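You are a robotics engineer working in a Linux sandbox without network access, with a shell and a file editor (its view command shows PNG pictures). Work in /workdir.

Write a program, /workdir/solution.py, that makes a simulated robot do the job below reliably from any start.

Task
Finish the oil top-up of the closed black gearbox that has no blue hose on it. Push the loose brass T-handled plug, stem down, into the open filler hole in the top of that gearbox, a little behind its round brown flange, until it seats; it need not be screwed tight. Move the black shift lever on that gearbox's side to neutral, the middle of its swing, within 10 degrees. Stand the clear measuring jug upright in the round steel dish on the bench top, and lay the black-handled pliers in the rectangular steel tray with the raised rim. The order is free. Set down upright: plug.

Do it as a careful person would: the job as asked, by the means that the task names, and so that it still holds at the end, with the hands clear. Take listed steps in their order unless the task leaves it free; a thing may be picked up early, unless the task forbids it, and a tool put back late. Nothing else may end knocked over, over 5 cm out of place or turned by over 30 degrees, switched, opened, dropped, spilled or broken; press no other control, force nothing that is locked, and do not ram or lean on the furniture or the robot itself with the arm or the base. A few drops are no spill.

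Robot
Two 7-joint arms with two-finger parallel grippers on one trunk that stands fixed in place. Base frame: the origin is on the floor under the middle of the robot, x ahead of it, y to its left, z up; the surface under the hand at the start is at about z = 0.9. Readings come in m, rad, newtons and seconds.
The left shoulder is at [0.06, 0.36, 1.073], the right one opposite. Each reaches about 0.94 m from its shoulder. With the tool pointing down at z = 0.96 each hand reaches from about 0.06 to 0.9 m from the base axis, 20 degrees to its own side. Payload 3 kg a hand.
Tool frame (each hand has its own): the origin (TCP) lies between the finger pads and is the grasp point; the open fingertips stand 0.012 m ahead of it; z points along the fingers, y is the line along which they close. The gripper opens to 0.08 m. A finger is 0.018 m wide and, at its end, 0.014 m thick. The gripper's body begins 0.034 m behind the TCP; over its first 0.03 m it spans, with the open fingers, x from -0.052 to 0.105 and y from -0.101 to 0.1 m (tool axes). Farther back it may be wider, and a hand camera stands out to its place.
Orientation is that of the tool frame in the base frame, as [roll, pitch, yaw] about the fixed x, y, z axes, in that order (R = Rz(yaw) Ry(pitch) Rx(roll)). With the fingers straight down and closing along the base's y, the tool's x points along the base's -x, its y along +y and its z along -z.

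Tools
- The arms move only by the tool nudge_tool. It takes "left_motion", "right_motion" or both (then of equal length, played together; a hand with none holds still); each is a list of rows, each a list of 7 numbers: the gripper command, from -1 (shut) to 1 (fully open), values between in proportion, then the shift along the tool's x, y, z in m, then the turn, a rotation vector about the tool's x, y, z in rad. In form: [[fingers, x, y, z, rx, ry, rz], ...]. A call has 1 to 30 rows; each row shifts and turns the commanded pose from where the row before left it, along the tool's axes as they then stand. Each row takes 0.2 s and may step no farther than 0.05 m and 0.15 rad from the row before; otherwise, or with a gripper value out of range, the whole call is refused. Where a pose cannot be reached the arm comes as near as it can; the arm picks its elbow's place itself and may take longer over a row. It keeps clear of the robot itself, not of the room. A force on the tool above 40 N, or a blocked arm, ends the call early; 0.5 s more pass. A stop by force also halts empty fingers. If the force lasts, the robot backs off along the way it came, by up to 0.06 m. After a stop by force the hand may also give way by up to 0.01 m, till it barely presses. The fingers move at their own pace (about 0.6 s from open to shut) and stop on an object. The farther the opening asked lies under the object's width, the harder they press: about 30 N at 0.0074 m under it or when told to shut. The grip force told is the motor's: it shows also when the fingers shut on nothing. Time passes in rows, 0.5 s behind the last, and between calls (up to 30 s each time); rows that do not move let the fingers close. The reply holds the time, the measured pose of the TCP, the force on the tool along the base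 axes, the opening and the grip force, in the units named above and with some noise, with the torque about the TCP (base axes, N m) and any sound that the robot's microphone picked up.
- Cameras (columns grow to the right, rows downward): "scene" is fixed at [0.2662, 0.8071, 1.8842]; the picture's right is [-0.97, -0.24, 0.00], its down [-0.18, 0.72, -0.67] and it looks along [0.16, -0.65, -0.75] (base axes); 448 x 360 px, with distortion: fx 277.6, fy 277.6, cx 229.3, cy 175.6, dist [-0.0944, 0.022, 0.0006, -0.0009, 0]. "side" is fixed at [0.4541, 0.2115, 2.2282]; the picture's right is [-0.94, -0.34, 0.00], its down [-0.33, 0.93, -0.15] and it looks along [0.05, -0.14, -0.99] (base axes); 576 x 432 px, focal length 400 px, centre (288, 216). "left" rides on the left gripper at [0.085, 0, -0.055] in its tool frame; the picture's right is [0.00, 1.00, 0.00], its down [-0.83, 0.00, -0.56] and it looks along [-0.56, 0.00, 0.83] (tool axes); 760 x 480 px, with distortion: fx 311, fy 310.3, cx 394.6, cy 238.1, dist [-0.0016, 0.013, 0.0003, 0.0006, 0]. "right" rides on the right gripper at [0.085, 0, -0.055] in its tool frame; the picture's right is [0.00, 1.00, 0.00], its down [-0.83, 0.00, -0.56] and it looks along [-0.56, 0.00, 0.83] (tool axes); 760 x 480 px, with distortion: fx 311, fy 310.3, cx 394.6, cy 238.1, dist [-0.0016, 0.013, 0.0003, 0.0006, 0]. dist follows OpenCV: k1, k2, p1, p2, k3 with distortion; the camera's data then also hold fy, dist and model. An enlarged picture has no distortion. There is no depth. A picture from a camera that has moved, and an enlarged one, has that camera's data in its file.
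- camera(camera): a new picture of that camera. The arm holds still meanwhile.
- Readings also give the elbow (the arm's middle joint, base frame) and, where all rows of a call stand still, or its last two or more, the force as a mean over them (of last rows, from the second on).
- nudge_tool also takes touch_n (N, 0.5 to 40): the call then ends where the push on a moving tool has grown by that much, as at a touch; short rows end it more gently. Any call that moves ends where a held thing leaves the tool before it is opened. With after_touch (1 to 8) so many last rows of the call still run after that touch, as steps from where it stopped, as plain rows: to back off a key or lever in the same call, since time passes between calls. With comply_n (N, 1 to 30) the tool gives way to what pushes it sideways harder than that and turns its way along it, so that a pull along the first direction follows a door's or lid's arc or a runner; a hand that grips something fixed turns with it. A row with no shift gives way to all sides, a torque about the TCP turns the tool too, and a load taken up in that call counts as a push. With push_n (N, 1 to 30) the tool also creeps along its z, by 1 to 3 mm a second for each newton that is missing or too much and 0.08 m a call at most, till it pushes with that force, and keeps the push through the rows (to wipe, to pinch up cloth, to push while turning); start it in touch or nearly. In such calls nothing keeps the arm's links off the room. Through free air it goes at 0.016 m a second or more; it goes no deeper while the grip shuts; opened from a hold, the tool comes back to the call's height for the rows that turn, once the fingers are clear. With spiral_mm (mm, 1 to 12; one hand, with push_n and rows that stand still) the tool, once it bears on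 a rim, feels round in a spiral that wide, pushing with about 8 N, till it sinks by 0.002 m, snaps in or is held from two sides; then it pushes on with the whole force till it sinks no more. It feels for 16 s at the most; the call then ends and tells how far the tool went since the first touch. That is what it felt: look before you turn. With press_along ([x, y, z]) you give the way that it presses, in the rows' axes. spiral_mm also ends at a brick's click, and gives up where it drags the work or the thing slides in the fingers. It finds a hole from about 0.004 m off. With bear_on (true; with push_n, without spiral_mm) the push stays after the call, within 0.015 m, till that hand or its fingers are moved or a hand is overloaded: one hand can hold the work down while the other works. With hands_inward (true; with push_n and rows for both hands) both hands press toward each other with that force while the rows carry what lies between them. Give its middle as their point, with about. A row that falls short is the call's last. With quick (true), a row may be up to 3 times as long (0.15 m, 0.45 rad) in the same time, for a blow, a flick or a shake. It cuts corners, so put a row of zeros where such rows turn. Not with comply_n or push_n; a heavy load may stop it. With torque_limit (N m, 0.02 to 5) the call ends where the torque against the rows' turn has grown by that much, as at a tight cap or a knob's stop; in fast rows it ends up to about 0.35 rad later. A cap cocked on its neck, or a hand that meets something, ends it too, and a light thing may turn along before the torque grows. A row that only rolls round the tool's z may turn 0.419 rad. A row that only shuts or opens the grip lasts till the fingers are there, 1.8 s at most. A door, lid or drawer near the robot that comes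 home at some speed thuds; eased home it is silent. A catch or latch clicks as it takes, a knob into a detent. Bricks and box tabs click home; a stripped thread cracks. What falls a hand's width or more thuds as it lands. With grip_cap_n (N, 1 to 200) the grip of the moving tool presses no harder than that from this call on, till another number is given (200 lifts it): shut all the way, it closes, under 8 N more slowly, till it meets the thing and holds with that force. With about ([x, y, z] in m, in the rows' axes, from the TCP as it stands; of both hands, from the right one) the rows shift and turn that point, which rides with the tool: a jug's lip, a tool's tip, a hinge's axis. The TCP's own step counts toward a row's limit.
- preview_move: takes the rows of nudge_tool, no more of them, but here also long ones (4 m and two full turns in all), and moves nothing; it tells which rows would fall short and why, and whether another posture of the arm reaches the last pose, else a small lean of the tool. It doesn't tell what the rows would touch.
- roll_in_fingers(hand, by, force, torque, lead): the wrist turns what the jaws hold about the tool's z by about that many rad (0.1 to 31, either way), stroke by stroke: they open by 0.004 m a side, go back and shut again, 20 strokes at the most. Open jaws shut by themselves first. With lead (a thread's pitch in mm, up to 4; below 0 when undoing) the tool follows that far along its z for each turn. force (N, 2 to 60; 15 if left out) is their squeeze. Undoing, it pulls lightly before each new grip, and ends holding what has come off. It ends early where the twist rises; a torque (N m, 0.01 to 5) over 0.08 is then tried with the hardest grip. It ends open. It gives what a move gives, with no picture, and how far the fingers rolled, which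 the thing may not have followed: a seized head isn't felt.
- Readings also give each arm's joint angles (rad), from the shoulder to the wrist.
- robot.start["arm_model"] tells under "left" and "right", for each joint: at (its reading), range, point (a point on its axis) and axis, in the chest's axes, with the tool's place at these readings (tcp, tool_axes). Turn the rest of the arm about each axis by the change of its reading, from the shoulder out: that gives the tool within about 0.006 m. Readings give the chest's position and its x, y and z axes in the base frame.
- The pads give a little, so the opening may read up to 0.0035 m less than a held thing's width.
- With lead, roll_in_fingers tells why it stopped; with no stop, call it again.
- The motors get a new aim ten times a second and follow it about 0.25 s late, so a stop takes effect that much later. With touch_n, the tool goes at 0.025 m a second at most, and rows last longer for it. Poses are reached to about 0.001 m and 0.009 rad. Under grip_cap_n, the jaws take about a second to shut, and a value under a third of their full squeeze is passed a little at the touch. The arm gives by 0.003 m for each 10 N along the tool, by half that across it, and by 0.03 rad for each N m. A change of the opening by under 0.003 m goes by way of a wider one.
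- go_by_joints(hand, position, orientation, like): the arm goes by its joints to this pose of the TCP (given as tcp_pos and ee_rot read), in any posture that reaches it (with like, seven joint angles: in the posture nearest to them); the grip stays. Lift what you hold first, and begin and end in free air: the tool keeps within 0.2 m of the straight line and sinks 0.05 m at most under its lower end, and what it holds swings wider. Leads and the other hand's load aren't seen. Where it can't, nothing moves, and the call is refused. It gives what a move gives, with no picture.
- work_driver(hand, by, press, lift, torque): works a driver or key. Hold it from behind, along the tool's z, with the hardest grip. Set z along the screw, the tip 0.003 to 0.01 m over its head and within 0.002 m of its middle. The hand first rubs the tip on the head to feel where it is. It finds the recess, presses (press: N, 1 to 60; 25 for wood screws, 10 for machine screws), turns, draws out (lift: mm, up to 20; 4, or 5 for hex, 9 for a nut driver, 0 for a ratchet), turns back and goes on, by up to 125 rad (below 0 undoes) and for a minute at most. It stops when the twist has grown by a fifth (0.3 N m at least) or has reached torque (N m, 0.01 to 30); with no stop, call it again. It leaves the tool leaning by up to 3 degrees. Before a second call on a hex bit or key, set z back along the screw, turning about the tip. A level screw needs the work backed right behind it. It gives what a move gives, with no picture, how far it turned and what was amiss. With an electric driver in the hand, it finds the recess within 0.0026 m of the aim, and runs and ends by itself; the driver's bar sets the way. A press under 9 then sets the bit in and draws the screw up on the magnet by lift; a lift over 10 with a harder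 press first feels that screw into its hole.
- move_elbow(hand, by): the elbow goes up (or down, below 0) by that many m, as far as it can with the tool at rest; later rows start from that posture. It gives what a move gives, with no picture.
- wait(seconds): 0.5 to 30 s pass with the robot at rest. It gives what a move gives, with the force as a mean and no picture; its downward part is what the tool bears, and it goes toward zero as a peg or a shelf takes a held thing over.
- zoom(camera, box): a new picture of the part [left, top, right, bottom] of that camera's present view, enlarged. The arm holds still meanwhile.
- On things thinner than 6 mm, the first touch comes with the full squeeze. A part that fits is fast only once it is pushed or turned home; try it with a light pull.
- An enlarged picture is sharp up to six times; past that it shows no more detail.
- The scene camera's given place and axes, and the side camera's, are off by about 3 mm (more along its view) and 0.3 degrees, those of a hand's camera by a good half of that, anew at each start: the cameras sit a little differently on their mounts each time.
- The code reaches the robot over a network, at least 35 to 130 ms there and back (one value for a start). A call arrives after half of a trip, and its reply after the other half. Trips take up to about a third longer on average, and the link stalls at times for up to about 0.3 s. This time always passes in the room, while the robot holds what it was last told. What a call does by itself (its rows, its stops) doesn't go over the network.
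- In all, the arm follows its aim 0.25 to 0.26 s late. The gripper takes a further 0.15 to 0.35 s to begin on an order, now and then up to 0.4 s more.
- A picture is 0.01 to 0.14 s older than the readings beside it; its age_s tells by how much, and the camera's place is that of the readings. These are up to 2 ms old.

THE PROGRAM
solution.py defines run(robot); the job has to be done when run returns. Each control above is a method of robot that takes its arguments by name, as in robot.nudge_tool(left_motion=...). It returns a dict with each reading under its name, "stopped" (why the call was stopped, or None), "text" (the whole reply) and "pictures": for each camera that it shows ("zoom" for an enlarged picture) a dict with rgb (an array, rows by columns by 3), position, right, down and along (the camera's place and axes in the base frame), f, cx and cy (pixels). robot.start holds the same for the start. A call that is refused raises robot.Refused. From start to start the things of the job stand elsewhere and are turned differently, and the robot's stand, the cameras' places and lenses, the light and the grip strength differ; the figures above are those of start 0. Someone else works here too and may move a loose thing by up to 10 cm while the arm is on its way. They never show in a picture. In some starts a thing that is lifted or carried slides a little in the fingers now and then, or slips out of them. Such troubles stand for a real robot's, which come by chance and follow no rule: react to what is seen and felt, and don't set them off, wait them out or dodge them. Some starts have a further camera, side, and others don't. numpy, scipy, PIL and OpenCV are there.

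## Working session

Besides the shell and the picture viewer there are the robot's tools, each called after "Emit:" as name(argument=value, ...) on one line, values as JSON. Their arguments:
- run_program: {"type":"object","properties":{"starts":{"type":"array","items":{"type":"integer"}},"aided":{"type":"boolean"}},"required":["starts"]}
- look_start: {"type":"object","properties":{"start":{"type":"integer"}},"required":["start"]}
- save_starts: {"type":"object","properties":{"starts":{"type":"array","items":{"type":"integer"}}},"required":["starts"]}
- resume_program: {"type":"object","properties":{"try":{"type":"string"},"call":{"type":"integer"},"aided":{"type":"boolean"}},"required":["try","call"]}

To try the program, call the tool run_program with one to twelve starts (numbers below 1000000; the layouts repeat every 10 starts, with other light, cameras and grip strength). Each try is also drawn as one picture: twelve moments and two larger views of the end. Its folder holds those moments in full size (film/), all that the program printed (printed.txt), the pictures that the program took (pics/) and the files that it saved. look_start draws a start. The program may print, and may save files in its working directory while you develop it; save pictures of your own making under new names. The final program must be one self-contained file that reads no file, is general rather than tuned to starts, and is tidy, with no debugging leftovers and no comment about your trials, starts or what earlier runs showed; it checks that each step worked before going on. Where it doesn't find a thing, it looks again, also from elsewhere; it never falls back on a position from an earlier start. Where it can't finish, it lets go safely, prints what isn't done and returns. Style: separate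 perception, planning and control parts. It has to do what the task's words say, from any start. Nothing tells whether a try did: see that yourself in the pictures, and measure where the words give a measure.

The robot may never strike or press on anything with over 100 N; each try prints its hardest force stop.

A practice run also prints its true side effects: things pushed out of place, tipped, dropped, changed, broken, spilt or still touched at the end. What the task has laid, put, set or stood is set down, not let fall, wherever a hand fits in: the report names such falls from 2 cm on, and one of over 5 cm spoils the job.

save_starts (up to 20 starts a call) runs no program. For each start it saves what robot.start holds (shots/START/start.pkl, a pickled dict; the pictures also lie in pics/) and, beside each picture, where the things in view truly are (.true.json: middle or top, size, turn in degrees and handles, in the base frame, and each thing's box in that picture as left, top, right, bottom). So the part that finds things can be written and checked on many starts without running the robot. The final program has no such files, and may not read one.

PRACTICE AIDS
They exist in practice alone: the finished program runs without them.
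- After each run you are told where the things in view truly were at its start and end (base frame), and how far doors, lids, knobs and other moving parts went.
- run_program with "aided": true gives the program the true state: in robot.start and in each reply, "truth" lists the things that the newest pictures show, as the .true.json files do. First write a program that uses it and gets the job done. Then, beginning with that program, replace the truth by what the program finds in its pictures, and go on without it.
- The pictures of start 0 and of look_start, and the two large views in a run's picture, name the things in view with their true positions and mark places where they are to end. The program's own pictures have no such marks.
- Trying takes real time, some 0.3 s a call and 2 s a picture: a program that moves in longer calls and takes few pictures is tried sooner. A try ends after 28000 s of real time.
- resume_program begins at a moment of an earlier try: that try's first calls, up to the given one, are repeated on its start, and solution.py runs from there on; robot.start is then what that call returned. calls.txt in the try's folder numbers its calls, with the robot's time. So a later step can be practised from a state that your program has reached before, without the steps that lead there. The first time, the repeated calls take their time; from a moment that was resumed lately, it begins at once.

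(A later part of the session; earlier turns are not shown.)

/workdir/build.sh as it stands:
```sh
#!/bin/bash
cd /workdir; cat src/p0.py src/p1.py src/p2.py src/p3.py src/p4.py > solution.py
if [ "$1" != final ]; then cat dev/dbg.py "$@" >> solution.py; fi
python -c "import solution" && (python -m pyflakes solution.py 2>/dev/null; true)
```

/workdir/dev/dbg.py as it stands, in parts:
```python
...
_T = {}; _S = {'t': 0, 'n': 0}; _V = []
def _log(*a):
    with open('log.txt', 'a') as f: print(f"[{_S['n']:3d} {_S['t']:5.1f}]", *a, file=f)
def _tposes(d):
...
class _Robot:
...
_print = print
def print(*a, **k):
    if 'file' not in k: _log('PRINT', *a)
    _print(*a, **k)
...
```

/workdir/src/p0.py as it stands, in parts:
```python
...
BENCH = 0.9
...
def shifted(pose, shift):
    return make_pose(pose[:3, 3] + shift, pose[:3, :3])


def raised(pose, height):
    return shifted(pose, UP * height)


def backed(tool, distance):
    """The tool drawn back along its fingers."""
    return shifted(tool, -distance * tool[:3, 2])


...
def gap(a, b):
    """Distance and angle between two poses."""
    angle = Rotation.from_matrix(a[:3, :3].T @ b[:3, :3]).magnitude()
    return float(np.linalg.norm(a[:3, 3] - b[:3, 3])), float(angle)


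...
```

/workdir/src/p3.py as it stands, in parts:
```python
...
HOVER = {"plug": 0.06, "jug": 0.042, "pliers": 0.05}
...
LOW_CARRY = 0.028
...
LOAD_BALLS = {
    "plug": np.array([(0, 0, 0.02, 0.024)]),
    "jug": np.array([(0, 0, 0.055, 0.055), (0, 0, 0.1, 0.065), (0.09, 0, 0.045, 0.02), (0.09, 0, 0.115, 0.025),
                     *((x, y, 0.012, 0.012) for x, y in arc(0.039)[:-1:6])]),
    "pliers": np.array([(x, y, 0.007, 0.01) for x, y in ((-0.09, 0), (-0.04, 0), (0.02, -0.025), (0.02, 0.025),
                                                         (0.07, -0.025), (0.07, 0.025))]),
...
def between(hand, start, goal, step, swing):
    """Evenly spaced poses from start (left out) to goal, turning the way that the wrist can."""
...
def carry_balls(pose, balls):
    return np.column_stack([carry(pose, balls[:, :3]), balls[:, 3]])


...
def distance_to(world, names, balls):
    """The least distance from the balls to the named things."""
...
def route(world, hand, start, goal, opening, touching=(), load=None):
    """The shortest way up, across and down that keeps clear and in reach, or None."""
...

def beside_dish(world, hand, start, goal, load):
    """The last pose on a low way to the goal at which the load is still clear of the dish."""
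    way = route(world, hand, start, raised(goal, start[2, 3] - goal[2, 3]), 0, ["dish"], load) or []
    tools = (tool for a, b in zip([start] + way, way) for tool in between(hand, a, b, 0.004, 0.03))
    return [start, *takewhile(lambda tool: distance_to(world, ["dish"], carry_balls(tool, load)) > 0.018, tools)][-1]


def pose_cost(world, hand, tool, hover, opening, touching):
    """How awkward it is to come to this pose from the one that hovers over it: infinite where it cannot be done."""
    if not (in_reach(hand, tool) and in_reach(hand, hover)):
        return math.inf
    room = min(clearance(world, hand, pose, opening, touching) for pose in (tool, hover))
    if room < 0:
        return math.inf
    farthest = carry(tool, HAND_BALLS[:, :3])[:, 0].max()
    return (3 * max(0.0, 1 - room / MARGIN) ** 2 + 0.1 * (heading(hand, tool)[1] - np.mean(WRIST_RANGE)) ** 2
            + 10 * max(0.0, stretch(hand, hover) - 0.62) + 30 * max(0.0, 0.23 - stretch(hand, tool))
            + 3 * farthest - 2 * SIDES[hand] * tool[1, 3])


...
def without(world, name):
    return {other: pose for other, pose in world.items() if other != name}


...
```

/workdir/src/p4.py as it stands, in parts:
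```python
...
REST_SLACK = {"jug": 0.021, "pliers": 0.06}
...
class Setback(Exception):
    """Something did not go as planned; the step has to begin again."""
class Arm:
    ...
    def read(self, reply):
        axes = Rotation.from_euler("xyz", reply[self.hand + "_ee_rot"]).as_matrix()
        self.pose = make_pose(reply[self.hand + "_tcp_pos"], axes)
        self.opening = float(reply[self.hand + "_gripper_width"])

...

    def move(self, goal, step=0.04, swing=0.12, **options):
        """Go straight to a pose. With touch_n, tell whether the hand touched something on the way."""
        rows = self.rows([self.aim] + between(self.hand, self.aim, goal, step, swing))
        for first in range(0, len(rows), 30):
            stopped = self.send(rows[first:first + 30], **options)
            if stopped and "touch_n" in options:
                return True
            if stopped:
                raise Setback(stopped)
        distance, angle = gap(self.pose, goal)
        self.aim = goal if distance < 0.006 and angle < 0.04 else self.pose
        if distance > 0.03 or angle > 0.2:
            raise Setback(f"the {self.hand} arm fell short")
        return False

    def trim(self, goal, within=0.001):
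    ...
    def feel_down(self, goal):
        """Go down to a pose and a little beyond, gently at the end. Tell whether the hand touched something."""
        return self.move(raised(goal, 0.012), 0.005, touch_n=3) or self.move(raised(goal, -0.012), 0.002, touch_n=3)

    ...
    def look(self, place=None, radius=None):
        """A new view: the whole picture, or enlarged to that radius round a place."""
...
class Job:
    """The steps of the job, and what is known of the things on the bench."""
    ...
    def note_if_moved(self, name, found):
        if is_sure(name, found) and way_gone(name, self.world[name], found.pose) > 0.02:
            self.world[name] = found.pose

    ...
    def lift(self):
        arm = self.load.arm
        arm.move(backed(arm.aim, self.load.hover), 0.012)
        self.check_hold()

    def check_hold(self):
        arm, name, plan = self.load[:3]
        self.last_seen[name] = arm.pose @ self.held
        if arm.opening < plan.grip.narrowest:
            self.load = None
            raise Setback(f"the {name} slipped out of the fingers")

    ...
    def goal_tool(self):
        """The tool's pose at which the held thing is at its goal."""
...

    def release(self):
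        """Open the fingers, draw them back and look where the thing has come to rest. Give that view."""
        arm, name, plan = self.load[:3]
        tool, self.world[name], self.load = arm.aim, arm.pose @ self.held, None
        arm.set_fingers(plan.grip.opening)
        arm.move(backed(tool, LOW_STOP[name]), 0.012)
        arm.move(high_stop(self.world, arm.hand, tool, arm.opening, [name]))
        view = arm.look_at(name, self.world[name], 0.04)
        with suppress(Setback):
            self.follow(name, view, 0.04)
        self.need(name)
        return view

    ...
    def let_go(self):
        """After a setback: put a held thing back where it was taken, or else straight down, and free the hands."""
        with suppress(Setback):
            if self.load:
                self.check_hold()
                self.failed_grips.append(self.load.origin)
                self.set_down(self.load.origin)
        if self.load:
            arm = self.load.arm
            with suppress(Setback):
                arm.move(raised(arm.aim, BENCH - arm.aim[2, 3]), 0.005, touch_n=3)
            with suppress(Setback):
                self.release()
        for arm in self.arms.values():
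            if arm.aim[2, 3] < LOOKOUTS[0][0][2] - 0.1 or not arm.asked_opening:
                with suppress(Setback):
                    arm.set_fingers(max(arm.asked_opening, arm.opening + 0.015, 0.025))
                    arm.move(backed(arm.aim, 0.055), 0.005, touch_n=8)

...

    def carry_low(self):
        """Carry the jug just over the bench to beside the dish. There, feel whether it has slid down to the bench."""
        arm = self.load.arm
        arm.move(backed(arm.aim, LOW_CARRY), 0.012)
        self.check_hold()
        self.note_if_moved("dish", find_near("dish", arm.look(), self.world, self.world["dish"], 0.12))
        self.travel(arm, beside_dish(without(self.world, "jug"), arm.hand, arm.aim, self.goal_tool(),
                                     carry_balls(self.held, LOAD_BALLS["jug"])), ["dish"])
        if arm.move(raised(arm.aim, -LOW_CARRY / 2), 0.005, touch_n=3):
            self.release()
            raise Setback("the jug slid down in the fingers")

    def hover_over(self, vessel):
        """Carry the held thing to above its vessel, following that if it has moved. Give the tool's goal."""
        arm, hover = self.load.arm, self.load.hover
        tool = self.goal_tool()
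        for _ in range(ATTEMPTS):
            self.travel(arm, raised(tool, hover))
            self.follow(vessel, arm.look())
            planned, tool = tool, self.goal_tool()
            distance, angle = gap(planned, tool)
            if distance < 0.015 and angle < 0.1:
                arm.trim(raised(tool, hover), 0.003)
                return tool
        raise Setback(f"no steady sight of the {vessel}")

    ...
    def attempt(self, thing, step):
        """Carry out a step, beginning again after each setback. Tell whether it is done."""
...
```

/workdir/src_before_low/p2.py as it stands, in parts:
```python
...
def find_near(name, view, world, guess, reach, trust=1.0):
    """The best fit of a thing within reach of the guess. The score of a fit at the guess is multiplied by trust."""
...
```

```bash
cd /workdir && grep -v " fit \| sight " runs/054_start147/log.txt | cut -c1-200 | sed -n 1,75p; echo; grep -v " fit \| sight " runs/054_start115/log.txt | cut -c1-170 | sed -n 1,50p
```

```text
[  1   1.6]    mv l 5  [0.312  0.2693 1.3682] w 0.0799 j7 0.438  
[  2   3.1]    mv r 5  [ 0.3123 -0.2667  1.3683] w 0.08 j7 0.255  
[ 15  23.6]    mv r 5  [ 0.469  -0.1991  1.3719] w 0.08 j7 0.335  
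[ 16  25.2]    mv l 5  [0.4689 0.2018 1.3709] w 0.0799 j7 0.396  
[ 20  28.2]    mv r 6  [ 0.2512 -0.1419  1.2961] w 0.08 j7 0.534  
[ 21  30.0]    mv l 6  [0.2473 0.1429 1.3005] w 0.0799 j7 0.723  
[ 24  30.0] plans_to_goal jug 7 [('r', 2.57, 108), ('r', 2.83, 122), ('r', 2.84, 93), ('r', 3.16, 136)] 0.2s
[ 25  34.0]    mv l 10  [0.4191 0.4599 1.3312] w 0.0799 j7 0.019  
[ 27  38.0]    mv r 16  [ 0.3768 -0.1869  1.1257] w 0.0503 j7 -1.285  
[ 29  40.0]    mv r 3  [ 0.3837 -0.1884  1.0665] w 0.0503 j7 -1.283  
[ 30  40.0] is_at True 30 jug (0.4420,-0.1689,0.9000) y-77 t0 err[ 1.3 -2.   0. ] 0
[ 31  44.6]    mv r 18 {'touch_n': 3} [ 0.3865 -0.1871  1.016 ] w 0.0503 j7 -1.281  
[ 32  44.6] is_at True 32 jug (0.4420,-0.1689,0.9000) y-77 t0 err[ 1.3 -2.   0. ] 0
[ 33  46.2]    mv r 1 {'grip_cap_n': 200} [ 0.3865 -0.1869  1.0165] w 0.0033 j7 -1.281  
[ 34  47.4]    mv r 3  [ 0.3841 -0.1877  1.0441] w 0.0033 j7 -1.283  
[ 37  49.2]    mv r 6  [ 0.377  -0.2196  1.0452] w 0.0028 j7 -1.157 STOP stopped in row 4 (right hand): the force on the tool passed its limit at 40 N (the readings are from after the 
[ 37  49.2] PRINT jug: stopped in row 4 (right hand): the force on the tool passed its limit at 40 N (the readings are from after the stop); the commanded pose is now the measured one
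[ 38  50.0]    mv r 1  [ 0.3768 -0.2193  1.0582] w 0.0028 j7 -1.159  
[ 39  51.0]    mv r 2  [ 0.3862 -0.1872  1.0578] w 0.0028 j7 -1.283  
[ 40  52.5]    mv r 7 {'touch_n': 3} [ 0.3861 -0.1872  1.0456] w 0.0028 j7 -1.283 STOP touch 
[ 41  53.7]    mv r 1 {'grip_cap_n': 200} [ 0.3863 -0.1872  1.0457] w 0.0501 j7 -1.283  
[ 42  55.2]    mv r 5  [ 0.3828 -0.1883  1.0966] w 0.0501 j7 -1.285  
[ 43  56.2]    mv r 2  [ 0.3779 -0.1902  1.1533] w 0.0501 j7 -1.288  
[ 45  58.0]    mv r 1 {'grip_cap_n': 200} [ 0.3779 -0.1902  1.1531] w 0.065 j7 -1.288  
[ 46  60.7]    mv r 11 {'touch_n': 8} [ 0.3733 -0.191   1.21  ] w 0.065 j7 -1.29  
[ 47  64.5]    mv r 16  [ 0.3095 -0.2713  1.3699] w 0.065 j7 0.222  
[ 48  65.6]    mv r 1 {'grip_cap_n': 200} [ 0.3093 -0.2715  1.3698] w 0.0799 j7 0.22  
[ 49  67.4]    mv l 6  [0.3091 0.274  1.3727] w 0.0799 j7 0.445  
[ 54  67.4] plans_to_goal jug 7 [('r', 2.8, 86), ('r', 3.06, 129), ('r', 3.16, 72), ('r', 3.88, -50)] 0.2s
[ 55  75.5]    mv l 6  [0.4194 0.4612 1.3326] w 0.0799 j7 0.016  
[ 57  78.7]    mv r 13  [ 0.3724 -0.1634  1.1278] w 0.0502 j7 -0.93  
[ 59  80.8]    mv r 3  [ 0.3811 -0.171   1.0673] w 0.0502 j7 -0.941  
[ 60  80.8] is_at True 60 jug (0.4419,-0.1737,0.9000) y-83 t0 err[ 0.4 -2.2  0. ] 1
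[ 61  85.2]    mv r 17 {'touch_n': 3} [ 0.3846 -0.1705  1.0162] w 0.0502 j7 -0.937  
[ 62  85.2] is_at True 62 jug (0.4419,-0.1737,0.9000) y-83 t0 err[ 0.4 -2.2  0. ] 1
[ 63  86.9]    mv r 1 {'grip_cap_n': 200} [ 0.3845 -0.1706  1.016 ] w 0.0035 j7 -0.937  
[ 64  88.0]    mv r 3  [ 0.3815 -0.1705  1.0441] w 0.0035 j7 -0.939  
[ 67  90.3]    mv r 6  [ 0.3654 -0.2774  1.0426] w 0.0035 j7 -0.651  
[ 68  91.9]    mv r 5  [ 0.4658 -0.2797  1.0423] w 0.0035 j7 -0.712  
[ 69  93.1]    mv r 3 {'touch_n': 3} [ 0.4653 -0.2783  1.0285] w 0.0035 j7 -0.709  
[ 71  94.1]    mv r 2  [ 0.4655 -0.2788  1.0698] w 0.0035 j7 -0.716  
[ 72  96.3]    mv r 8  [ 0.6164 -0.3584  1.0729] w 0.0035 j7 -0.557  
[ 75  97.5]    mv r 1  [ 0.6147 -0.3651  1.0729] w 0.0035 j7 -0.564  
[ 76  99.4]    mv r 7 {'touch_n': 3} [ 0.6142 -0.3664  1.0402] w 0.0035 j7 -0.564  
[ 77 101.7]    mv r 13 {'touch_n': 3} [ 0.6137 -0.3675  1.0301] w 0.0035 j7 -0.565 STOP touch 
[ 78 103.2]    mv r 1 {'grip_cap_n': 200} [ 0.6137 -0.3676  1.0301] w 0.0499 j7 -0.569  
[ 79 104.8]    mv r 5  [ 0.611 -0.365  1.08 ] w 0.0499 j7 -0.565  
[ 80 105.8]    mv r 2  [ 0.6077 -0.3617  1.1377] w 0.0499 j7 -0.562  
[ 81 105.8] PRINT True

[  1   1.8]    mv r 6  [ 0.3074 -0.2699  1.3703] w 0.08 j7 0.332  
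[  2   3.2]    mv l 3  [0.3102 0.2704 1.3696] w 0.0798 j7 0.239  
[ 18  30.2]    mv r 5  [ 0.4708 -0.1992  1.3712] w 0.08 j7 0.363  
[ 19  32.2]    mv l 5  [0.4703 0.1994 1.3699] w 0.0798 j7 0.325  
[ 24  37.1]    mv r 6  [ 0.2501 -0.1404  1.2982] w 0.08 j7 0.627  
[ 25  39.1]    mv l 6  [0.2521 0.1411 1.2995] w 0.0798 j7 0.531  
[ 29  43.4]    mv r 10  [ 0.4198 -0.4617  1.3292] w 0.08 j7 -0.075  
[ 30  46.0]    mv l 10  [0.4187 0.4598 1.3313] w 0.0798 j7 -0.143  
[ 33  46.0] plans_to_goal jug 24 [('r', 3.02, 92), ('r', 3.25, 77), ('r', 3.4, 106), ('r', 3.52, 63)] 0.4s
[ 35  51.4]    mv r 14  [ 0.3758 -0.14    1.1256] w 0.0502 j7 -0.848  
[ 37  53.6]    mv r 3  [ 0.3838 -0.1392  1.0667] w 0.0502 j7 -0.859  
[ 38  53.6] is_at False 38 jug (0.4450,-0.1363,0.9000) y96 t0 err[ 64.5 -49.    0. ] -4
[ 39  55.1]    mv r 2  [ 0.3817 -0.1394  1.0819] w 0.0502 j7 -0.859  
[ 39  55.1] plans_to_goal jug 20 [('r', 3.25, 78), ('r', 3.41, 107), ('r', 3.52, 64), ('r', 3.82, 121)] 0.3s
[ 41  56.5]    mv r 2  [ 0.3823 -0.1398  1.1263] w 0.0502 j7 -0.857  
[ 42  57.5]    mv r 2  [ 0.3813 -0.1243  1.1264] w 0.0502 j7 -0.606  
[ 43  57.5] plans_to_goal jug 17 [('r', 2.91, 95), ('r', 3.15, 81), ('r', 3.28, 109), ('r', 3.42, 66)] 0.3s
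[ 45  60.1]    mv r 3  [ 0.3162 -0.0955  1.1263] w 0.0502 j7 -0.752  
[ 47  62.2]    mv r 3  [ 0.3214 -0.0958  1.0662] w 0.0502 j7 -0.752  
[ 48  62.2] is_at True 48 jug (0.3834,-0.0886,0.9000) y99 t0 err[ 2.9 -1.3  0. ] -1
[ 49  63.5]    mv r 1  [ 0.3222 -0.0937  1.0671] w 0.0502 j7 -0.75  
[ 50  67.5]    mv r 17 {'touch_n': 3} [ 0.3257 -0.0932  1.0176] w 0.0502 j7 -0.75  
[ 51  67.5] is_at True 51 jug (0.3834,-0.0886,0.9000) y99 t0 err[ 2.9 -1.3  0. ] -1
[ 52  69.3]    mv r 1 {'grip_cap_n': 200} [ 0.3257 -0.0932  1.0172] w 0.0041 j7 -0.75  
[ 53  70.7]    mv r 3  [ 0.3239 -0.0939  1.0454] w 0.0041 j7 -0.742  
[ 56  73.6]    mv r 8  [ 0.4683 -0.1764  1.0446] w 0.0041 j7 -1.454  
[ 57  74.8]    mv r 3 {'touch_n': 3} [ 0.4679 -0.1767  1.0297] w 0.0041 j7 -1.454  
[ 59  76.0]    mv r 2  [ 0.4683 -0.1755  1.0735] w 0.0041 j7 -1.445  
[ 60  78.2]    mv r 8  [ 0.6186 -0.2334  1.073 ] w 0.0041 j7 -2.112  
[ 63  79.6]    mv r 1  [ 0.6242 -0.2305  1.0726] w 0.0041 j7 -2.133  
[ 64  81.6]    mv r 7 {'touch_n': 3} [ 0.6243 -0.231   1.0423] w 0.0041 j7 -2.155  
[ 65  83.9]    mv r 13 {'touch_n': 3} [ 0.6244 -0.2302  1.0314] w 0.0041 j7 -2.166 STOP touch 
[ 66  85.5]    mv r 1 {'grip_cap_n': 200} [ 0.6244 -0.2302  1.0312] w 0.0502 j7 -2.164  
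[ 67  87.2]    mv r 5  [ 0.6207 -0.2328  1.0815] w 0.0502 j7 -2.119  
[ 68  88.2]    mv r 2  [ 0.6181 -0.2368  1.1409] w 0.0502 j7 -2.091  
[ 69  88.2] PRINT True
```

```bash
cd /workdir && python - <<'E'
def sub(f, a, b):
    s = open(f).read(); assert s.count(a) == 1, (f, a, s.count(a)); open(f, 'w').write(s.replace(a, b))
s=open('src/p3.py').read()
a=s.index('def beside_dish'); b=s.index('def pose_cost')
s=s[:a]+'''def low_way(world, hand, start, goal, load):
    """Closely spaced poses from start to the goal, on the level of start, as far as the load is clear of the dish."""
    way = route(world, hand, start, raised(goal, start[2, 3] - goal[2, 3]), 0, ["dish"], load) or []
    tools = (tool for a, b in zip([start] + way, way) for tool in between(hand, a, b, 0.005, 0.04))
    return [start, *takewhile(lambda tool: distance_to(world, ["dish"], carry_balls(tool, load)) > 0.018, tools)]


'''+s[b:]
open('src/p3.py','w').write(s)
sub('src/p4.py', '''    def move(self, goal, step=0.04, swing=0.12, **options):
        """Go straight to a pose. With touch_n, tell whether the hand touched something on the way."""
        rows = self.rows([self.aim] + between(self.hand, self.aim, goal, step, swing))
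        for first''', '''    def move_through(self, poses, **options):
        """Go through poses, one to a row. With touch_n, tell whether the hand touched something on the way."""
        rows = self.rows([self.aim] + poses)
        for first''')
sub('src/p4.py', '''        distance, angle = gap(self.pose, goal)
        self.aim = goal if distance < 0.006 and angle < 0.04 else self.pose
        if distance > 0.03 or angle > 0.2:
            raise Setback(f"the {self.hand} arm fell short")
        return False
''', '''        distance, angle = gap(self.pose, poses[-1])
        self.aim = poses[-1] if distance < 0.006 and angle < 0.04 else self.pose
        if distance > 0.03 or angle > 0.2:
            raise Setback(f"the {self.hand} arm fell short")
        return False

    def move(self, goal, step=0.04, swing=0.12, **options):
        return self.move_through(between(self.hand, self.aim, goal, step, swing), **options)
''')
s=open('src/p4.py').read()
a=s.index('    def carry_low'); b=s.index('    def hover_over')
s=s[:a]+'''    def carry_low(self):
        """Carry the jug just over the bench to beside the dish. If it slides down or meets something, leave it there."""
        arm = self.load.arm
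        arm.move(backed(arm.aim, LOW_CARRY), 0.012)
        self.check_hold()
        self.note_if_moved("dish", find_near("dish", arm.look(), self.world, self.world["dish"], 0.12))
        way = low_way(without(self.world, "jug"), arm.hand, arm.aim, self.goal_tool(),
                      carry_balls(self.held, LOAD_BALLS["jug"]))
        touched = arm.move_through(way, touch_n=5) or arm.move(raised(arm.aim, -LOW_CARRY / 2), 0.005, touch_n=3)
        self.check_hold()
        if touched:
            self.put_straight_down()
            raise Setback("the jug slid down in the fingers or met something")

'''+s[b:]
open('src/p4.py','w').write(s)
sub('src/p4.py', '''        if self.load:
            arm = self.load.arm
            with suppress(Setback):
                arm.move(raised(arm.aim, BENCH - arm.aim[2, 3]), 0.005, touch_n=3)
            with suppress(Setback):
                self.release()
''', '''        with suppress(Setback):
            if self.load:
                self.put_straight_down()
''')
sub('src/p4.py', '''    def release(self):''', '''    def put_straight_down(self):
        arm = self.load.arm
        with suppress(Setback):
            arm.move(raised(arm.aim, BENCH - arm.aim[2, 3]), 0.005, touch_n=3)
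        self.release()

    def release(self):''')
E
cat > dev/hop.py <<'E'
# dev: the job's jug step again and again; between times the jug is taken out of the dish by the same code, backwards
_C = dict(rounds=6)
def run(robot):
    out = []
    try:
        R = _Robot(robot); job = Job(R)
        def known(names): job.world.update({k: v for k, v in _tposes(_T).items() if k != 'filler' and k not in job.world})
        job.search = known
        _leave = Job.leave_at_goal; left = [_C['rounds']]
        def again(s):
            # instead of letting go, hop out of the dish and in once more
            a = s.load.arm
            while left[0] > 0:
                left[0] -= 1; tool = a.aim
                a.move(raised(tool, HOVER['jug']), 0.012); s.check_hold()
                d = (s.load.origin[:3, 3] - tool[:3, 3]) * [1, 1, 0]; d *= 0.15 / max(np.linalg.norm(d), 1e-3)
                a.move(shifted(a.aim, d), 0.022); s.check_hold()
                if a.move(raised(a.aim, -0.042), 0.005, touch_n=3):
                    s.put_straight_down(); raise Setback('OUTWARD slid')
                _log('HOP', left[0])
                tool = s.hover_over('dish'); touched = a.feel_down(tool); s.check_hold()
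                _log('HOPPED', touched, round(a.pose[2, 3] - tool[2, 3], 4))
                if not touched or a.pose[2, 3] > tool[2, 3] + REST_SLACK['jug']:
                    s.lift(); raise Setback('did not come to rest')
            _leave(s)
        Job.leave_at_goal = again
        ok = job.attempt("jug", partial(job.move_into, "jug"))
        R.camera(camera='right'); t = _T['measuring jug']; print('RES', ok, left, t['centre'], t['tilt'])
    except Exception: _log(_tb.format_exc()); _print(_tb.format_exc()[-600:])
E
./build.sh dev/only_jug.py
```

```text
(no output)
```

Emit:
run_program(starts=[126,147,167], aided=true)

```text
start 126: the program ran to its end; ended at 54 s after 42 calls; force stops 0; side effects: none; picture: runs/055_start126/film.png
truly, at the start (base frame, m): oil filler plug middle [0.39, 0.15, 0.918], turned -90.0 degrees; bolted gearbox middle [0.636, 0.03, 1.065], turned 90.0 degrees; bolted shift lever middle [0.565, -0.068, 1.171], turned to 31.9 degrees (shut -32.0, open 32.0); measuring jug middle [0.338, -0.207, 0.972], turned -91.0 degrees; parts dish top [0.53, -0.348, 0.914], turned 157.0 degrees; circlip pliers middle [0.522, 0.369, 0.905], turned -90.0 degrees; drying tray top [0.345, 0.454, 0.901], turned 89.0 degrees; bolted output coupling middle [0.47, 0.01, 1.112], turned to 0.0 degrees (shut 0.0, open 360.0); bolt shank middle [0.65, -0.12, 1.148], slid to 0.0 (shut 0.0, open 0.063); inner mounting bolt middle [0.65, -0.157, 1.148], turned to 0.0 degrees (shut 0.0, open 14283.0); bolt shank middle [0.65, 0.207, 1.149], slid to 0.0 (shut 0.0, open 0.042); outer mounting bolt middle [0.65, 0.233, 1.149], turned to 0.0 degrees (shut 0.0, open 9474.0)
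truly, at the end (base frame, m): oil filler plug middle [0.39, 0.15, 0.918], turned -90.0 degrees; bolted gearbox middle [0.636, 0.03, 1.065], turned 90.0 degrees; bolted shift lever middle [0.565, -0.068, 1.171], turned to 31.9 degrees (shut -32.0, open 32.0); measuring jug middle [0.515, -0.359, 0.986], turned -139.0 degrees; parts dish top [0.53, -0.348, 0.914], turned 157.0 degrees; circlip pliers middle [0.522, 0.369, 0.905], turned -90.0 degrees; drying tray top [0.345, 0.454, 0.901], turned 89.0 degrees; inner mounting bolt middle [0.65, -0.157, 1.148], turned to 0.0 degrees (shut 0.0, open 14283.0); steel parts dish middle [0.53, -0.348, 0.921], turned 157.0 degrees; bolt shank middle [0.65, -0.12, 1.148], slid to 0.0 (shut 0.0, open 0.063); steel tongs middle [0.365, -0.486, 0.908], turned -90.0 degrees; bolted output coupling middle [0.47, 0.01, 1.112], turned to 0.0 degrees (shut 0.0, open 360.0); outer mounting bolt middle [0.65, 0.233, 1.149], turned to 0.0 degrees (shut 0.0, open 9474.0); heater dial middle [0.455, -0.618, 0.936], turned to 0.0 degrees (shut 0.0, open 90.0); bolt shank middle [0.65, 0.207, 1.149], slid to 0.0 (shut 0.0, open 0.042); clutch spring middle [0.796, 0.413, 1.174], turned -82.0 degrees
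truly, parts that move: bolted shift lever turns from -32 (shut) to 32 (open) degrees: 31.9 at the start, 31.9 to 31.9 on the way, 31.9 at the end; bolted output coupling turns from 0 (shut) to 360 (open) degrees: 0 at the start, 0 to 0 on the way, 0 at the end; bolt shank slides from 0 (shut) to 63 (open) mm: 0 at the start, 0 to 0 on the way, 0 at the end; inner mounting bolt turns from 0 (shut) to 14283 (open) degrees: 0 at the start, 0 to 0 on the way, 0 at the end; bolt shank slides from 0 (shut) to 42 (open) mm: 0 at the start, 0 to 0 on the way, 0 at the end; outer mounting bolt turns from 0 (shut) to 9474 (open) degrees: 0 at the start, 0 to 0 on the way, 0 at the end; pliers handle turns from 0 (shut) to 14 (open) degrees: -0 at the start, -0 to -0 on the way, -0 at the end; spanners drawer slides from 0 (shut) to 400 (open) mm: 0 at the start, 0 to 0 on the way, 0 at the end
True

start 147: the program ran to its end; ended at 69 s after 51 calls; force stops 0; side effects: none; picture: runs/055_start147/film.png
truly, at the start (base frame, m): oil filler plug middle [0.44, 0.0, 0.918], turned -90.0 degrees; bolted gearbox middle [0.686, -0.12, 1.065], turned 90.0 degrees; bolted shift lever middle [0.615, -0.218, 1.171], turned to 31.9 degrees (shut -32.0, open 32.0); measuring jug middle [0.444, -0.181, 0.972], turned -77.0 degrees; parts dish top [0.651, -0.411, 0.914], turned 127.0 degrees; circlip pliers middle [0.572, 0.219, 0.905], turned -90.0 degrees; drying tray top [0.383, 0.43, 0.901], turned 116.0 degrees; bolted output coupling middle [0.52, -0.14, 1.112], turned to 0.0 degrees (shut 0.0, open 360.0); bolt shank middle [0.7, -0.27, 1.148], slid to 0.0 (shut 0.0, open 0.063); inner mounting bolt middle [0.7, -0.307, 1.148], turned to 0.0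 degrees (shut 0.0, open 14283.0)
truly, at the end (base frame, m): oil filler plug middle [0.44, 0.0, 0.918], turned -90.0 degrees; bolted gearbox middle [0.686, -0.12, 1.065], turned 90.0 degrees; bolted shift lever middle [0.615, -0.218, 1.171], turned to 31.9 degrees (shut -32.0, open 32.0); measuring jug middle [0.639, -0.42, 0.986], turned -138.0 degrees; parts dish top [0.651, -0.411, 0.914], turned 127.0 degrees; circlip pliers middle [0.572, 0.219, 0.905], turned -90.0 degrees; drying tray top [0.383, 0.43, 0.901], turned 116.0 degrees; inner mounting bolt middle [0.7, -0.307, 1.148], turned to 0.0 degrees (shut 0.0, open 14283.0); bolt shank middle [0.7, -0.27, 1.148], slid to 0.0 (shut 0.0, open 0.063); steel parts dish middle [0.651, -0.411, 0.921], turned 127.0 degrees; bolted output coupling middle [0.52, -0.14, 1.112], turned to 0.0 degrees (shut 0.0, open 360.0); bolted input shaft middle [0.846, -0.14, 1.112], turned to 0.0 degrees (shut 0.0, open 360.0); steel tongs middle [0.415, -0.636, 0.908], turned -90.0 degrees; spanners drawer middle [0.459, -0.3, 0.74], slid to 0.0 (shut 0.0, open 0.4); drying tray middle [0.383, 0.43, 0.909], turned 116.0 degrees; bolt shank middle [0.7, 0.056, 1.149], slid to 0.0 (shut 0.0, open 0.042)
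truly, parts that move: bolted shift lever turns from -32 (shut) to 32 (open) degrees: 31.9 at the start, 31.9 to 31.9 on the way, 31.9 at the end; bolted output coupling turns from 0 (shut) to 360 (open) degrees: 0 at the start, 0 to 0 on the way, 0 at the end; bolt shank slides from 0 (shut) to 63 (open) mm: 0 at the start, 0 to 0 on the way, 0 at the end; inner mounting bolt turns from 0 (shut) to 14283 (open) degrees: 0 at the start, 0 to 0 on the way, 0 at the end; bolt shank slides from 0 (shut) to 42 (open) mm: 0 at the start, 0 to 0 on the way, 0 at the end; outer mounting bolt turns from 0 (shut) to 9474 (open) degrees: 0 at the start, 0 to 0 on the way, 0 at the end; spanners drawer slides from 0 (shut) to 400 (open) mm: 0 at the start, 0 to 0 on the way, 0 at the end; bearings drawer slides from 0 (shut) to 400 (open) mm: 0 at the start, 0 to 0 on the way, 0 at the end
True

start 167: the program ran to its end; ended at 103 s after 76 calls; force stops 0; side effects: none; picture: runs/055_start167/film.png
truly, at the start (base frame, m): oil filler plug middle [0.44, 0.0, 0.918], turned -90.0 degrees; bolted gearbox middle [0.686, -0.12, 1.065], turned 90.0 degrees; bolted shift lever middle [0.615, -0.217, 1.171], turned to 31.9 degrees (shut -32.0, open 32.0); measuring jug middle [0.444, -0.181, 0.972], turned -77.0 degrees; parts dish top [0.651, -0.411, 0.914], turned 127.0 degrees; circlip pliers middle [0.571, 0.219, 0.905], turned -90.0 degrees; drying tray top [0.383, 0.43, 0.901], turned 116.0 degrees; bolted output coupling middle [0.52, -0.14, 1.112], turned to 0.0 degrees (shut 0.0, open 360.0); outer mounting bolt middle [0.7, 0.083, 1.149], turned to 0.0 degrees (shut 0.0, open 9474.0); bolt shank middle [0.7, 0.057, 1.149], slid to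 0.0 (shut 0.0, open 0.042)
truly, at the end (base frame, m): oil filler plug middle [0.44, 0.0, 0.918], turned -90.0 degrees; bolted gearbox middle [0.686, -0.12, 1.065], turned 90.0 degrees; bolted shift lever middle [0.615, -0.217, 1.171], turned to 31.9 degrees (shut -32.0, open 32.0); measuring jug middle [0.639, -0.424, 0.986], turned -139.0 degrees; parts dish top [0.651, -0.411, 0.914], turned 127.0 degrees; circlip pliers middle [0.571, 0.219, 0.905], turned -90.0 degrees; drying tray top [0.383, 0.43, 0.901], turned 116.0 degrees; inner mounting bolt middle [0.7, -0.307, 1.148], turned to 0.0 degrees (shut 0.0, open 14283.0); bolt shank middle [0.7, -0.27, 1.148], slid to 0.0 (shut 0.0, open 0.063); steel parts dish middle [0.651, -0.411, 0.921], turned 127.0 degrees; bolted output coupling middle [0.52, -0.14, 1.112], turned to 0.0 degrees (shut 0.0, open 360.0); bolted input shaft middle [0.846, -0.14, 1.112], turned to 0.0 degrees (shut 0.0, open 360.0); steel tongs middle [0.416, -0.636, 0.908], turned -90.0 degrees; drying tray middle [0.383, 0.43, 0.909], turned 116.0 degrees; spanners drawer middle [0.46, -0.3, 0.74], slid to 0.0 (shut 0.0, open 0.4); bolt shank middle [0.7, 0.057, 1.149], slid to 0.0 (shut 0.0, open 0.042)
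truly, parts that move: bolted shift lever turns from -32 (shut) to 32 (open) degrees: 31.9 at the start, 31.9 to 31.9 on the way, 31.9 at the end; bolted output coupling turns from 0 (shut) to 360 (open) degrees: 0 at the start, 0 to 0 on the way, 0 at the end; outer mounting bolt turns from 0 (shut) to 9474 (open) degrees: 0 at the start, 0 to 0 on the way, 0 at the end; bolt shank slides from 0 (shut) to 42 (open) mm: 0 at the start, 0 to 0 on the way, 0 at the end; bolt shank slides from 0 (shut) to 63 (open) mm: 0 at the start, 0 to 0 on the way, 0 at the end; inner mounting bolt turns from 0 (shut) to 14283 (open) degrees: 0 at the start, 0 to 0 on the way, 0 at the end; spanners drawer slides from 0 (shut) to 400 (open) mm: 0 at the start, 0 to 0 on the way, 0 at the end; bearings drawer slides from 0 (shut) to 400 (open) mm: 0 at the start, 0 to 0 on the way, 0 at the end
jug: the jug slid down in the fingers or met something
True
```

```bash
cd /workdir && sed -i 's/rounds=6/rounds=12/' dev/hop.py && ./build.sh dev/hop.py
```

```text
(no output)
```

Emit:
run_program(starts=[115,126,133,147,167], aided=true)

```text
start 115: the program ran to its end; ended at 202 s after 150 calls; force stops 0; side effects: none; picture: runs/056_start115/film.png
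truly, at the start (base frame, m): oil filler plug middle [0.44, 0.2, 0.918], turned -90.0 degrees; bolted gearbox middle [0.686, 0.08, 1.065], turned 90.0 degrees; bolted shift lever middle [0.615, -0.017, 1.171], turned to 31.9 degrees (shut -32.0, open 32.0); measuring jug middle [0.44, -0.122, 0.972], turned 98.0 degrees; parts dish top [0.665, -0.194, 0.914], turned -163.0 degrees; circlip pliers middle [0.571, 0.419, 0.905], turned -90.0 degrees; drying tray top [0.41, 0.505, 0.901], turned 96.0 degrees; inner mounting bolt middle [0.7, -0.107, 1.148], turned to 0.0 degrees (shut 0.0, open 14283.0); bolted output coupling middle [0.52, 0.06, 1.112], turned to 0.0 degrees (shut 0.0, open 360.0); bolt shank middle [0.7, -0.07, 1.148], slid to 0.0 (shut 0.0, open 0.063); outer mounting bolt middle [0.7, 0.283, 1.149], turned to 0.0 degrees (shut 0.0, open 9474.0); bolt shank middle [0.7, 0.257, 1.149], slid to 0.0 (shut 0.0, open 0.042)
truly, at the end (base frame, m): oil filler plug middle [0.44, 0.2, 0.918], turned -90.0 degrees; bolted gearbox middle [0.686, 0.08, 1.065], turned 90.0 degrees; bolted shift lever middle [0.615, -0.017, 1.171], turned to 31.9 degrees (shut -32.0, open 32.0); measuring jug middle [0.66, -0.195, 0.986], turned 141.0 degrees; parts dish top [0.665, -0.194, 0.914], turned -163.0 degrees; circlip pliers middle [0.571, 0.419, 0.905], turned -90.0 degrees; drying tray top [0.41, 0.505, 0.901], turned 96.0 degrees; inner mounting bolt middle [0.7, -0.107, 1.148], turned to 0.0 degrees (shut 0.0, open 14283.0); bolt shank middle [0.7, -0.07, 1.148], slid to 0.0 (shut 0.0, open 0.063); steel parts dish middle [0.665, -0.194, 0.921], turned -163.0 degrees; bolted output coupling middle [0.52, 0.06, 1.112], turned to 0.0 degrees (shut 0.0, open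 360.0); steel tongs middle [0.416, -0.436, 0.908], turned -90.0 degrees; outer mounting bolt middle [0.7, 0.283, 1.149], turned to 0.0 degrees (shut 0.0, open 9474.0); bolted input shaft middle [0.846, 0.06, 1.112], turned to 0.0 degrees (shut 0.0, open 360.0); bolt shank middle [0.7, 0.257, 1.149], slid to 0.0 (shut 0.0, open 0.042); heater dial middle [0.505, -0.568, 0.936], turned to 0.0 degrees (shut 0.0, open 90.0)
truly, parts that move: bolted shift lever turns from -32 (shut) to 32 (open) degrees: 31.9 at the start, 31.9 to 31.9 on the way, 31.9 at the end; inner mounting bolt turns from 0 (shut) to 14283 (open) degrees: 0 at the start, 0 to 0 on the way, 0 at the end; bolted output coupling turns from 0 (shut) to 360 (open) degrees: 0 at the start, 0 to 0 on the way, 0 at the end; bolt shank slides from 0 (shut) to 63 (open) mm: 0 at the start, 0 to 0 on the way, 0 at the end; outer mounting bolt turns from 0 (shut) to 9474 (open) degrees: 0 at the start, 0 to 0 on the way, 0 at the end; bolt shank slides from 0 (shut) to 42 (open) mm: 0 at the start, 0 to 0 on the way, 0 at the end; pliers handle turns from 0 (shut) to 14 (open) degrees: -0 at the start, -0 to -0 on the way, -0 at the end; spanners drawer slides from 0 (shut) to 400 (open) mm: 0 at the start, 0 to 0 on the way, 0 at the end
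RES True [0] [0.66, -0.195, 0.986] 0

start 126: the program ran to its end; ended at 192 s after 147 calls; force stops 0; side effects: none; picture: runs/056_start126/film.png
truly, at the start (base frame, m): oil filler plug middle [0.39, 0.15, 0.918], turned -90.0 degrees; bolted gearbox middle [0.636, 0.03, 1.065], turned 90.0 degrees; bolted shift lever middle [0.565, -0.068, 1.171], turned to 31.9 degrees (shut -32.0, open 32.0); measuring jug middle [0.338, -0.207, 0.972], turned -91.0 degrees; parts dish top [0.53, -0.348, 0.914], turned 157.0 degrees; circlip pliers middle [0.522, 0.369, 0.905], turned -90.0 degrees; drying tray top [0.345, 0.454, 0.901], turned 89.0 degrees; bolted output coupling middle [0.47, 0.01, 1.112], turned to 0.0 degrees (shut 0.0, open 360.0); bolt shank middle [0.65, -0.12, 1.148], slid to 0.0 (shut 0.0, open 0.063); inner mounting bolt middle [0.65, -0.157, 1.148], turned to 0.0 degrees (shut 0.0, open 14283.0); bolt shank middle [0.65, 0.207, 1.149], slid to 0.0 (shut 0.0, open 0.042); outer mounting bolt middle [0.65, 0.233, 1.149], turned to 0.0 degrees (shut 0.0, open 9474.0)
truly, at the end (base frame, m): oil filler plug middle [0.39, 0.15, 0.918], turned -90.0 degrees; bolted gearbox middle [0.636, 0.03, 1.065], turned 90.0 degrees; bolted shift lever middle [0.565, -0.068, 1.171], turned to 31.9 degrees (shut -32.0, open 32.0); measuring jug middle [0.518, -0.356, 0.986], turned -142.0 degrees; parts dish top [0.53, -0.348, 0.914], turned 157.0 degrees; circlip pliers middle [0.522, 0.369, 0.905], turned -90.0 degrees; drying tray top [0.345, 0.454, 0.901], turned 89.0 degrees; inner mounting bolt middle [0.65, -0.157, 1.148], turned to 0.0 degrees (shut 0.0, open 14283.0); steel parts dish middle [0.53, -0.348, 0.921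], turned 157.0 degrees; bolt shank middle [0.65, -0.12, 1.148], slid to 0.0 (shut 0.0, open 0.063); steel tongs middle [0.365, -0.486, 0.908], turned -90.0 degrees; bolted output coupling middle [0.47, 0.01, 1.112], turned to 0.0 degrees (shut 0.0, open 360.0); outer mounting bolt middle [0.65, 0.233, 1.149], turned to 0.0 degrees (shut 0.0, open 9474.0); heater dial middle [0.455, -0.618, 0.936], turned to 0.0 degrees (shut 0.0, open 90.0); bolt shank middle [0.65, 0.207, 1.149], slid to 0.0 (shut 0.0, open 0.042); clutch spring middle [0.8, 0.387, 1.195], turned -82.0 degrees
truly, parts that move: bolted shift lever turns from -32 (shut) to 32 (open) degrees: 31.9 at the start, 31.9 to 31.9 on the way, 31.9 at the end; bolted output coupling turns from 0 (shut) to 360 (open) degrees: 0 at the start, 0 to 0 on the way, 0 at the end; bolt shank slides from 0 (shut) to 63 (open) mm: 0 at the start, 0 to 0 on the way, 0 at the end; inner mounting bolt turns from 0 (shut) to 14283 (open) degrees: 0 at the start, 0 to 0 on the way, 0 at the end; bolt shank slides from 0 (shut) to 42 (open) mm: 0 at the start, 0 to 0 on the way, 0 at the end; outer mounting bolt turns from 0 (shut) to 9474 (open) degrees: 0 at the start, 0 to 0 on the way, 0 at the end; spanners drawer slides from 0 (shut) to 400 (open) mm: 0 at the start, 0 to 0 on the way, 0 at the end; heater dial turns from 0 (shut) to 90 (open) degrees: 0 at the start, 0 to 0 on the way, 0 at the end
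RES True [0] [0.518, -0.356, 0.986] 0

start 133: the program ran to its end; ended at 197 s after 149 calls; force stops 0; side effects: none; picture: runs/056_start133/film.png
truly, at the start (base frame, m): oil filler plug middle [0.44, 0.0, 0.918], turned -90.0 degrees; bolted gearbox middle [0.686, -0.12, 1.065], turned 90.0 degrees; bolted shift lever middle [0.615, -0.218, 1.171], turned to 31.9 degrees (shut -32.0, open 32.0); measuring jug middle [0.372, -0.318, 0.972], turned 71.0 degrees; parts dish top [0.623, -0.459, 0.914], turned -153.0 degrees; circlip pliers middle [0.572, 0.219, 0.905], turned -90.0 degrees; drying tray top [0.42, 0.194, 0.901], turned -83.0 degrees; bolted output coupling middle [0.52, -0.14, 1.112], turned to 0.0 degrees (shut 0.0, open 360.0); outer mounting bolt middle [0.7, 0.083, 1.149], turned to 0.0 degrees (shut 0.0, open 9474.0); bolt shank middle [0.7, 0.056, 1.149], slid to 0.0 (shut 0.0, open 0.042); bolt shank middle [0.7, -0.27, 1.148], slid to 0.0 (shut 0.0, open 0.063); inner mounting bolt middle [0.7, -0.307, 1.148], turned to 0.0 degrees (shut 0.0, open 14283.0)
truly, at the end (base frame, m): oil filler plug middle [0.44, 0.0, 0.918], turned -90.0 degrees; bolted gearbox middle [0.686, -0.12, 1.065], turned 90.0 degrees; bolted shift lever middle [0.615, -0.218, 1.171], turned to 31.9 degrees (shut -32.0, open 32.0); measuring jug middle [0.609, -0.448, 0.986], turned 136.0 degrees; parts dish top [0.623, -0.459, 0.914], turned -153.0 degrees; circlip pliers middle [0.572, 0.219, 0.905], turned -90.0 degrees; drying tray top [0.42, 0.194, 0.901], turned -83.0 degrees; inner mounting bolt middle [0.7, -0.307, 1.148], turned to 0.0 degrees (shut 0.0, open 14283.0); steel parts dish middle [0.623, -0.459, 0.921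], turned -153.0 degrees; bolt shank middle [0.7, -0.27, 1.148], slid to 0.0 (shut 0.0, open 0.063); steel tongs middle [0.415, -0.636, 0.908], turned -90.0 degrees; bolted output coupling middle [0.52, -0.14, 1.112], turned to 0.0 degrees (shut 0.0, open 360.0); heater dial middle [0.505, -0.768, 0.936], turned to 0.0 degrees (shut 0.0, open 90.0)
truly, parts that move: bolted shift lever turns from -32 (shut) to 32 (open) degrees: 31.9 at the start, 31.9 to 31.9 on the way, 31.9 at the end; bolted output coupling turns from 0 (shut) to 360 (open) degrees: 0 at the start, 0 to 0 on the way, 0 at the end; outer mounting bolt turns from 0 (shut) to 9474 (open) degrees: 0 at the start, 0 to 0 on the way, 0 at the end; bolt shank slides from 0 (shut) to 42 (open) mm: 0 at the start, 0 to 0 on the way, 0 at the end; bolt shank slides from 0 (shut) to 63 (open) mm: 0 at the start, 0 to 0 on the way, 0 at the end; inner mounting bolt turns from 0 (shut) to 14283 (open) degrees: 0 at the start, 0 to 0 on the way, 0 at the end; spanners drawer slides from 0 (shut) to 400 (open) mm: 0 at the start, 0 to 0 on the way, 0 at the end; bearings drawer slides from 0 (shut) to 400 (open) mm: 0 at the start, 0 to 0 on the way, 0 at the end
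RES True [0] [0.609, -0.448, 0.986] 0

start 147: the program ran to its end; ended at 227 s after 172 calls; force stops 0; side effects: none; picture: runs/056_start147/film.png
truly, at the start (base frame, m): oil filler plug middle [0.44, 0.0, 0.918], turned -90.0 degrees; bolted gearbox middle [0.686, -0.12, 1.065], turned 90.0 degrees; bolted shift lever middle [0.615, -0.218, 1.171], turned to 31.9 degrees (shut -32.0, open 32.0); measuring jug middle [0.444, -0.181, 0.972], turned -77.0 degrees; parts dish top [0.651, -0.411, 0.914], turned 127.0 degrees; circlip pliers middle [0.572, 0.219, 0.905], turned -90.0 degrees; drying tray top [0.383, 0.43, 0.901], turned 116.0 degrees; bolted output coupling middle [0.52, -0.14, 1.112], turned to 0.0 degrees (shut 0.0, open 360.0); bolt shank middle [0.7, -0.27, 1.148], slid to 0.0 (shut 0.0, open 0.063); inner mounting bolt middle [0.7, -0.307, 1.148], turned to 0.0 degrees (shut 0.0, open 14283.0)
truly, at the end (base frame, m): oil filler plug middle [0.44, 0.0, 0.918], turned -90.0 degrees; bolted gearbox middle [0.686, -0.12, 1.065], turned 90.0 degrees; bolted shift lever middle [0.615, -0.218, 1.171], turned to 31.9 degrees (shut -32.0, open 32.0); measuring jug middle [0.642, -0.416, 0.986], turned -142.0 degrees; parts dish top [0.651, -0.411, 0.914], turned 127.0 degrees; circlip pliers middle [0.572, 0.219, 0.905], turned -90.0 degrees; drying tray top [0.383, 0.43, 0.901], turned 116.0 degrees; inner mounting bolt middle [0.7, -0.307, 1.148], turned to 0.0 degrees (shut 0.0, open 14283.0); bolt shank middle [0.7, -0.27, 1.148], slid to 0.0 (shut 0.0, open 0.063); steel parts dish middle [0.651, -0.411, 0.921], turned 127.0 degrees; bolted output coupling middle [0.52, -0.14, 1.112], turned to 0.0 degrees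 (shut 0.0, open 360.0); bolted input shaft middle [0.846, -0.14, 1.112], turned to 0.0 degrees (shut 0.0, open 360.0); steel tongs middle [0.415, -0.636, 0.908], turned -90.0 degrees; drying tray middle [0.383, 0.43, 0.909], turned 116.0 degrees; spanners drawer middle [0.459, -0.3, 0.74], slid to 0.0 (shut 0.0, open 0.4); bolt shank middle [0.7, 0.056, 1.149], slid to 0.0 (shut 0.0, open 0.042)
truly, parts that move: bolted shift lever turns from -32 (shut) to 32 (open) degrees: 31.9 at the start, 31.9 to 31.9 on the way, 31.9 at the end; bolted output coupling turns from 0 (shut) to 360 (open) degrees: 0 at the start, 0 to 0 on the way, 0 at the end; bolt shank slides from 0 (shut) to 63 (open) mm: 0 at the start, 0 to 0 on the way, 0 at the end; inner mounting bolt turns from 0 (shut) to 14283 (open) degrees: 0 at the start, 0 to 0 on the way, 0 at the end; bolt shank slides from 0 (shut) to 42 (open) mm: 0 at the start, 0 to 0 on the way, 0 at the end; spanners drawer slides from 0 (shut) to 400 (open) mm: 0 at the start, 0 to 0 on the way, 0 at the end; outer mounting bolt turns from 0 (shut) to 9474 (open) degrees: 0 at the start, 0 to 0 on the way, 0 at the end; bearings drawer slides from 0 (shut) to 400 (open) mm: 0 at the start, 0 to 0 on the way, 0 at the end
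jug: the jug slid down in the fingers or met something
RES True [0] [0.642, -0.416, 0.986] 0

start 167: the program ran to its end; ended at 211 s after 147 calls; force stops 0; side effects: none; picture: runs/056_start167/film.png
truly, at the start (base frame, m): oil filler plug middle [0.44, 0.0, 0.918], turned -90.0 degrees; bolted gearbox middle [0.686, -0.12, 1.065], turned 90.0 degrees; bolted shift lever middle [0.615, -0.217, 1.171], turned to 31.9 degrees (shut -32.0, open 32.0); measuring jug middle [0.444, -0.181, 0.972], turned -77.0 degrees; parts dish top [0.651, -0.411, 0.914], turned 127.0 degrees; circlip pliers middle [0.571, 0.219, 0.905], turned -90.0 degrees; drying tray top [0.383, 0.43, 0.901], turned 116.0 degrees; bolted output coupling middle [0.52, -0.14, 1.112], turned to 0.0 degrees (shut 0.0, open 360.0); outer mounting bolt middle [0.7, 0.083, 1.149], turned to 0.0 degrees (shut 0.0, open 9474.0); bolt shank middle [0.7, 0.057, 1.149], slid to 0.0 (shut 0.0, open 0.042)
truly, at the end (base frame, m): oil filler plug middle [0.44, 0.0, 0.918], turned -90.0 degrees; bolted gearbox middle [0.686, -0.12, 1.065], turned 90.0 degrees; bolted shift lever middle [0.615, -0.217, 1.171], turned to 31.9 degrees (shut -32.0, open 32.0); measuring jug middle [0.639, -0.421, 0.986], turned -142.0 degrees; parts dish top [0.651, -0.411, 0.914], turned 127.0 degrees; circlip pliers middle [0.571, 0.219, 0.905], turned -90.0 degrees; drying tray top [0.383, 0.43, 0.901], turned 116.0 degrees; inner mounting bolt middle [0.7, -0.307, 1.148], turned to 0.0 degrees (shut 0.0, open 14283.0); bolt shank middle [0.7, -0.27, 1.148], slid to 0.0 (shut 0.0, open 0.063); steel parts dish middle [0.651, -0.411, 0.921], turned 127.0 degrees; bolted output coupling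 middle [0.52, -0.14, 1.112], turned to 0.0 degrees (shut 0.0, open 360.0); bolted input shaft middle [0.846, -0.14, 1.112], turned to 0.0 degrees (shut 0.0, open 360.0); steel tongs middle [0.416, -0.636, 0.908], turned -90.0 degrees; drying tray middle [0.383, 0.43, 0.909], turned 116.0 degrees; spanners drawer middle [0.46, -0.3, 0.74], slid to 0.0 (shut 0.0, open 0.4); bolt shank middle [0.7, 0.057, 1.149], slid to 0.0 (shut 0.0, open 0.042)
truly, parts that move: bolted shift lever turns from -32 (shut) to 32 (open) degrees: 31.9 at the start, 31.9 to 31.9 on the way, 31.9 at the end; bolted output coupling turns from 0 (shut) to 360 (open) degrees: 0 at the start, 0 to 0 on the way, 0 at the end; outer mounting bolt turns from 0 (shut) to 9474 (open) degrees: 0 at the start, 0 to 0 on the way, 0 at the end; bolt shank slides from 0 (shut) to 42 (open) mm: 0 at the start, 0 to 0 on the way, 0 at the end; bolt shank slides from 0 (shut) to 63 (open) mm: 0 at the start, 0 to 0 on the way, 0 at the end; inner mounting bolt turns from 0 (shut) to 14283 (open) degrees: 0 at the start, 0 to 0 on the way, 0 at the end; spanners drawer slides from 0 (shut) to 400 (open) mm: 0 at the start, 0 to 0 on the way, 0 at the end; bearings drawer slides from 0 (shut) to 400 (open) mm: 0 at the start, 0 to 0 on the way, 0 at the end
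RES True [0] [0.639, -0.421, 0.986] 0
```

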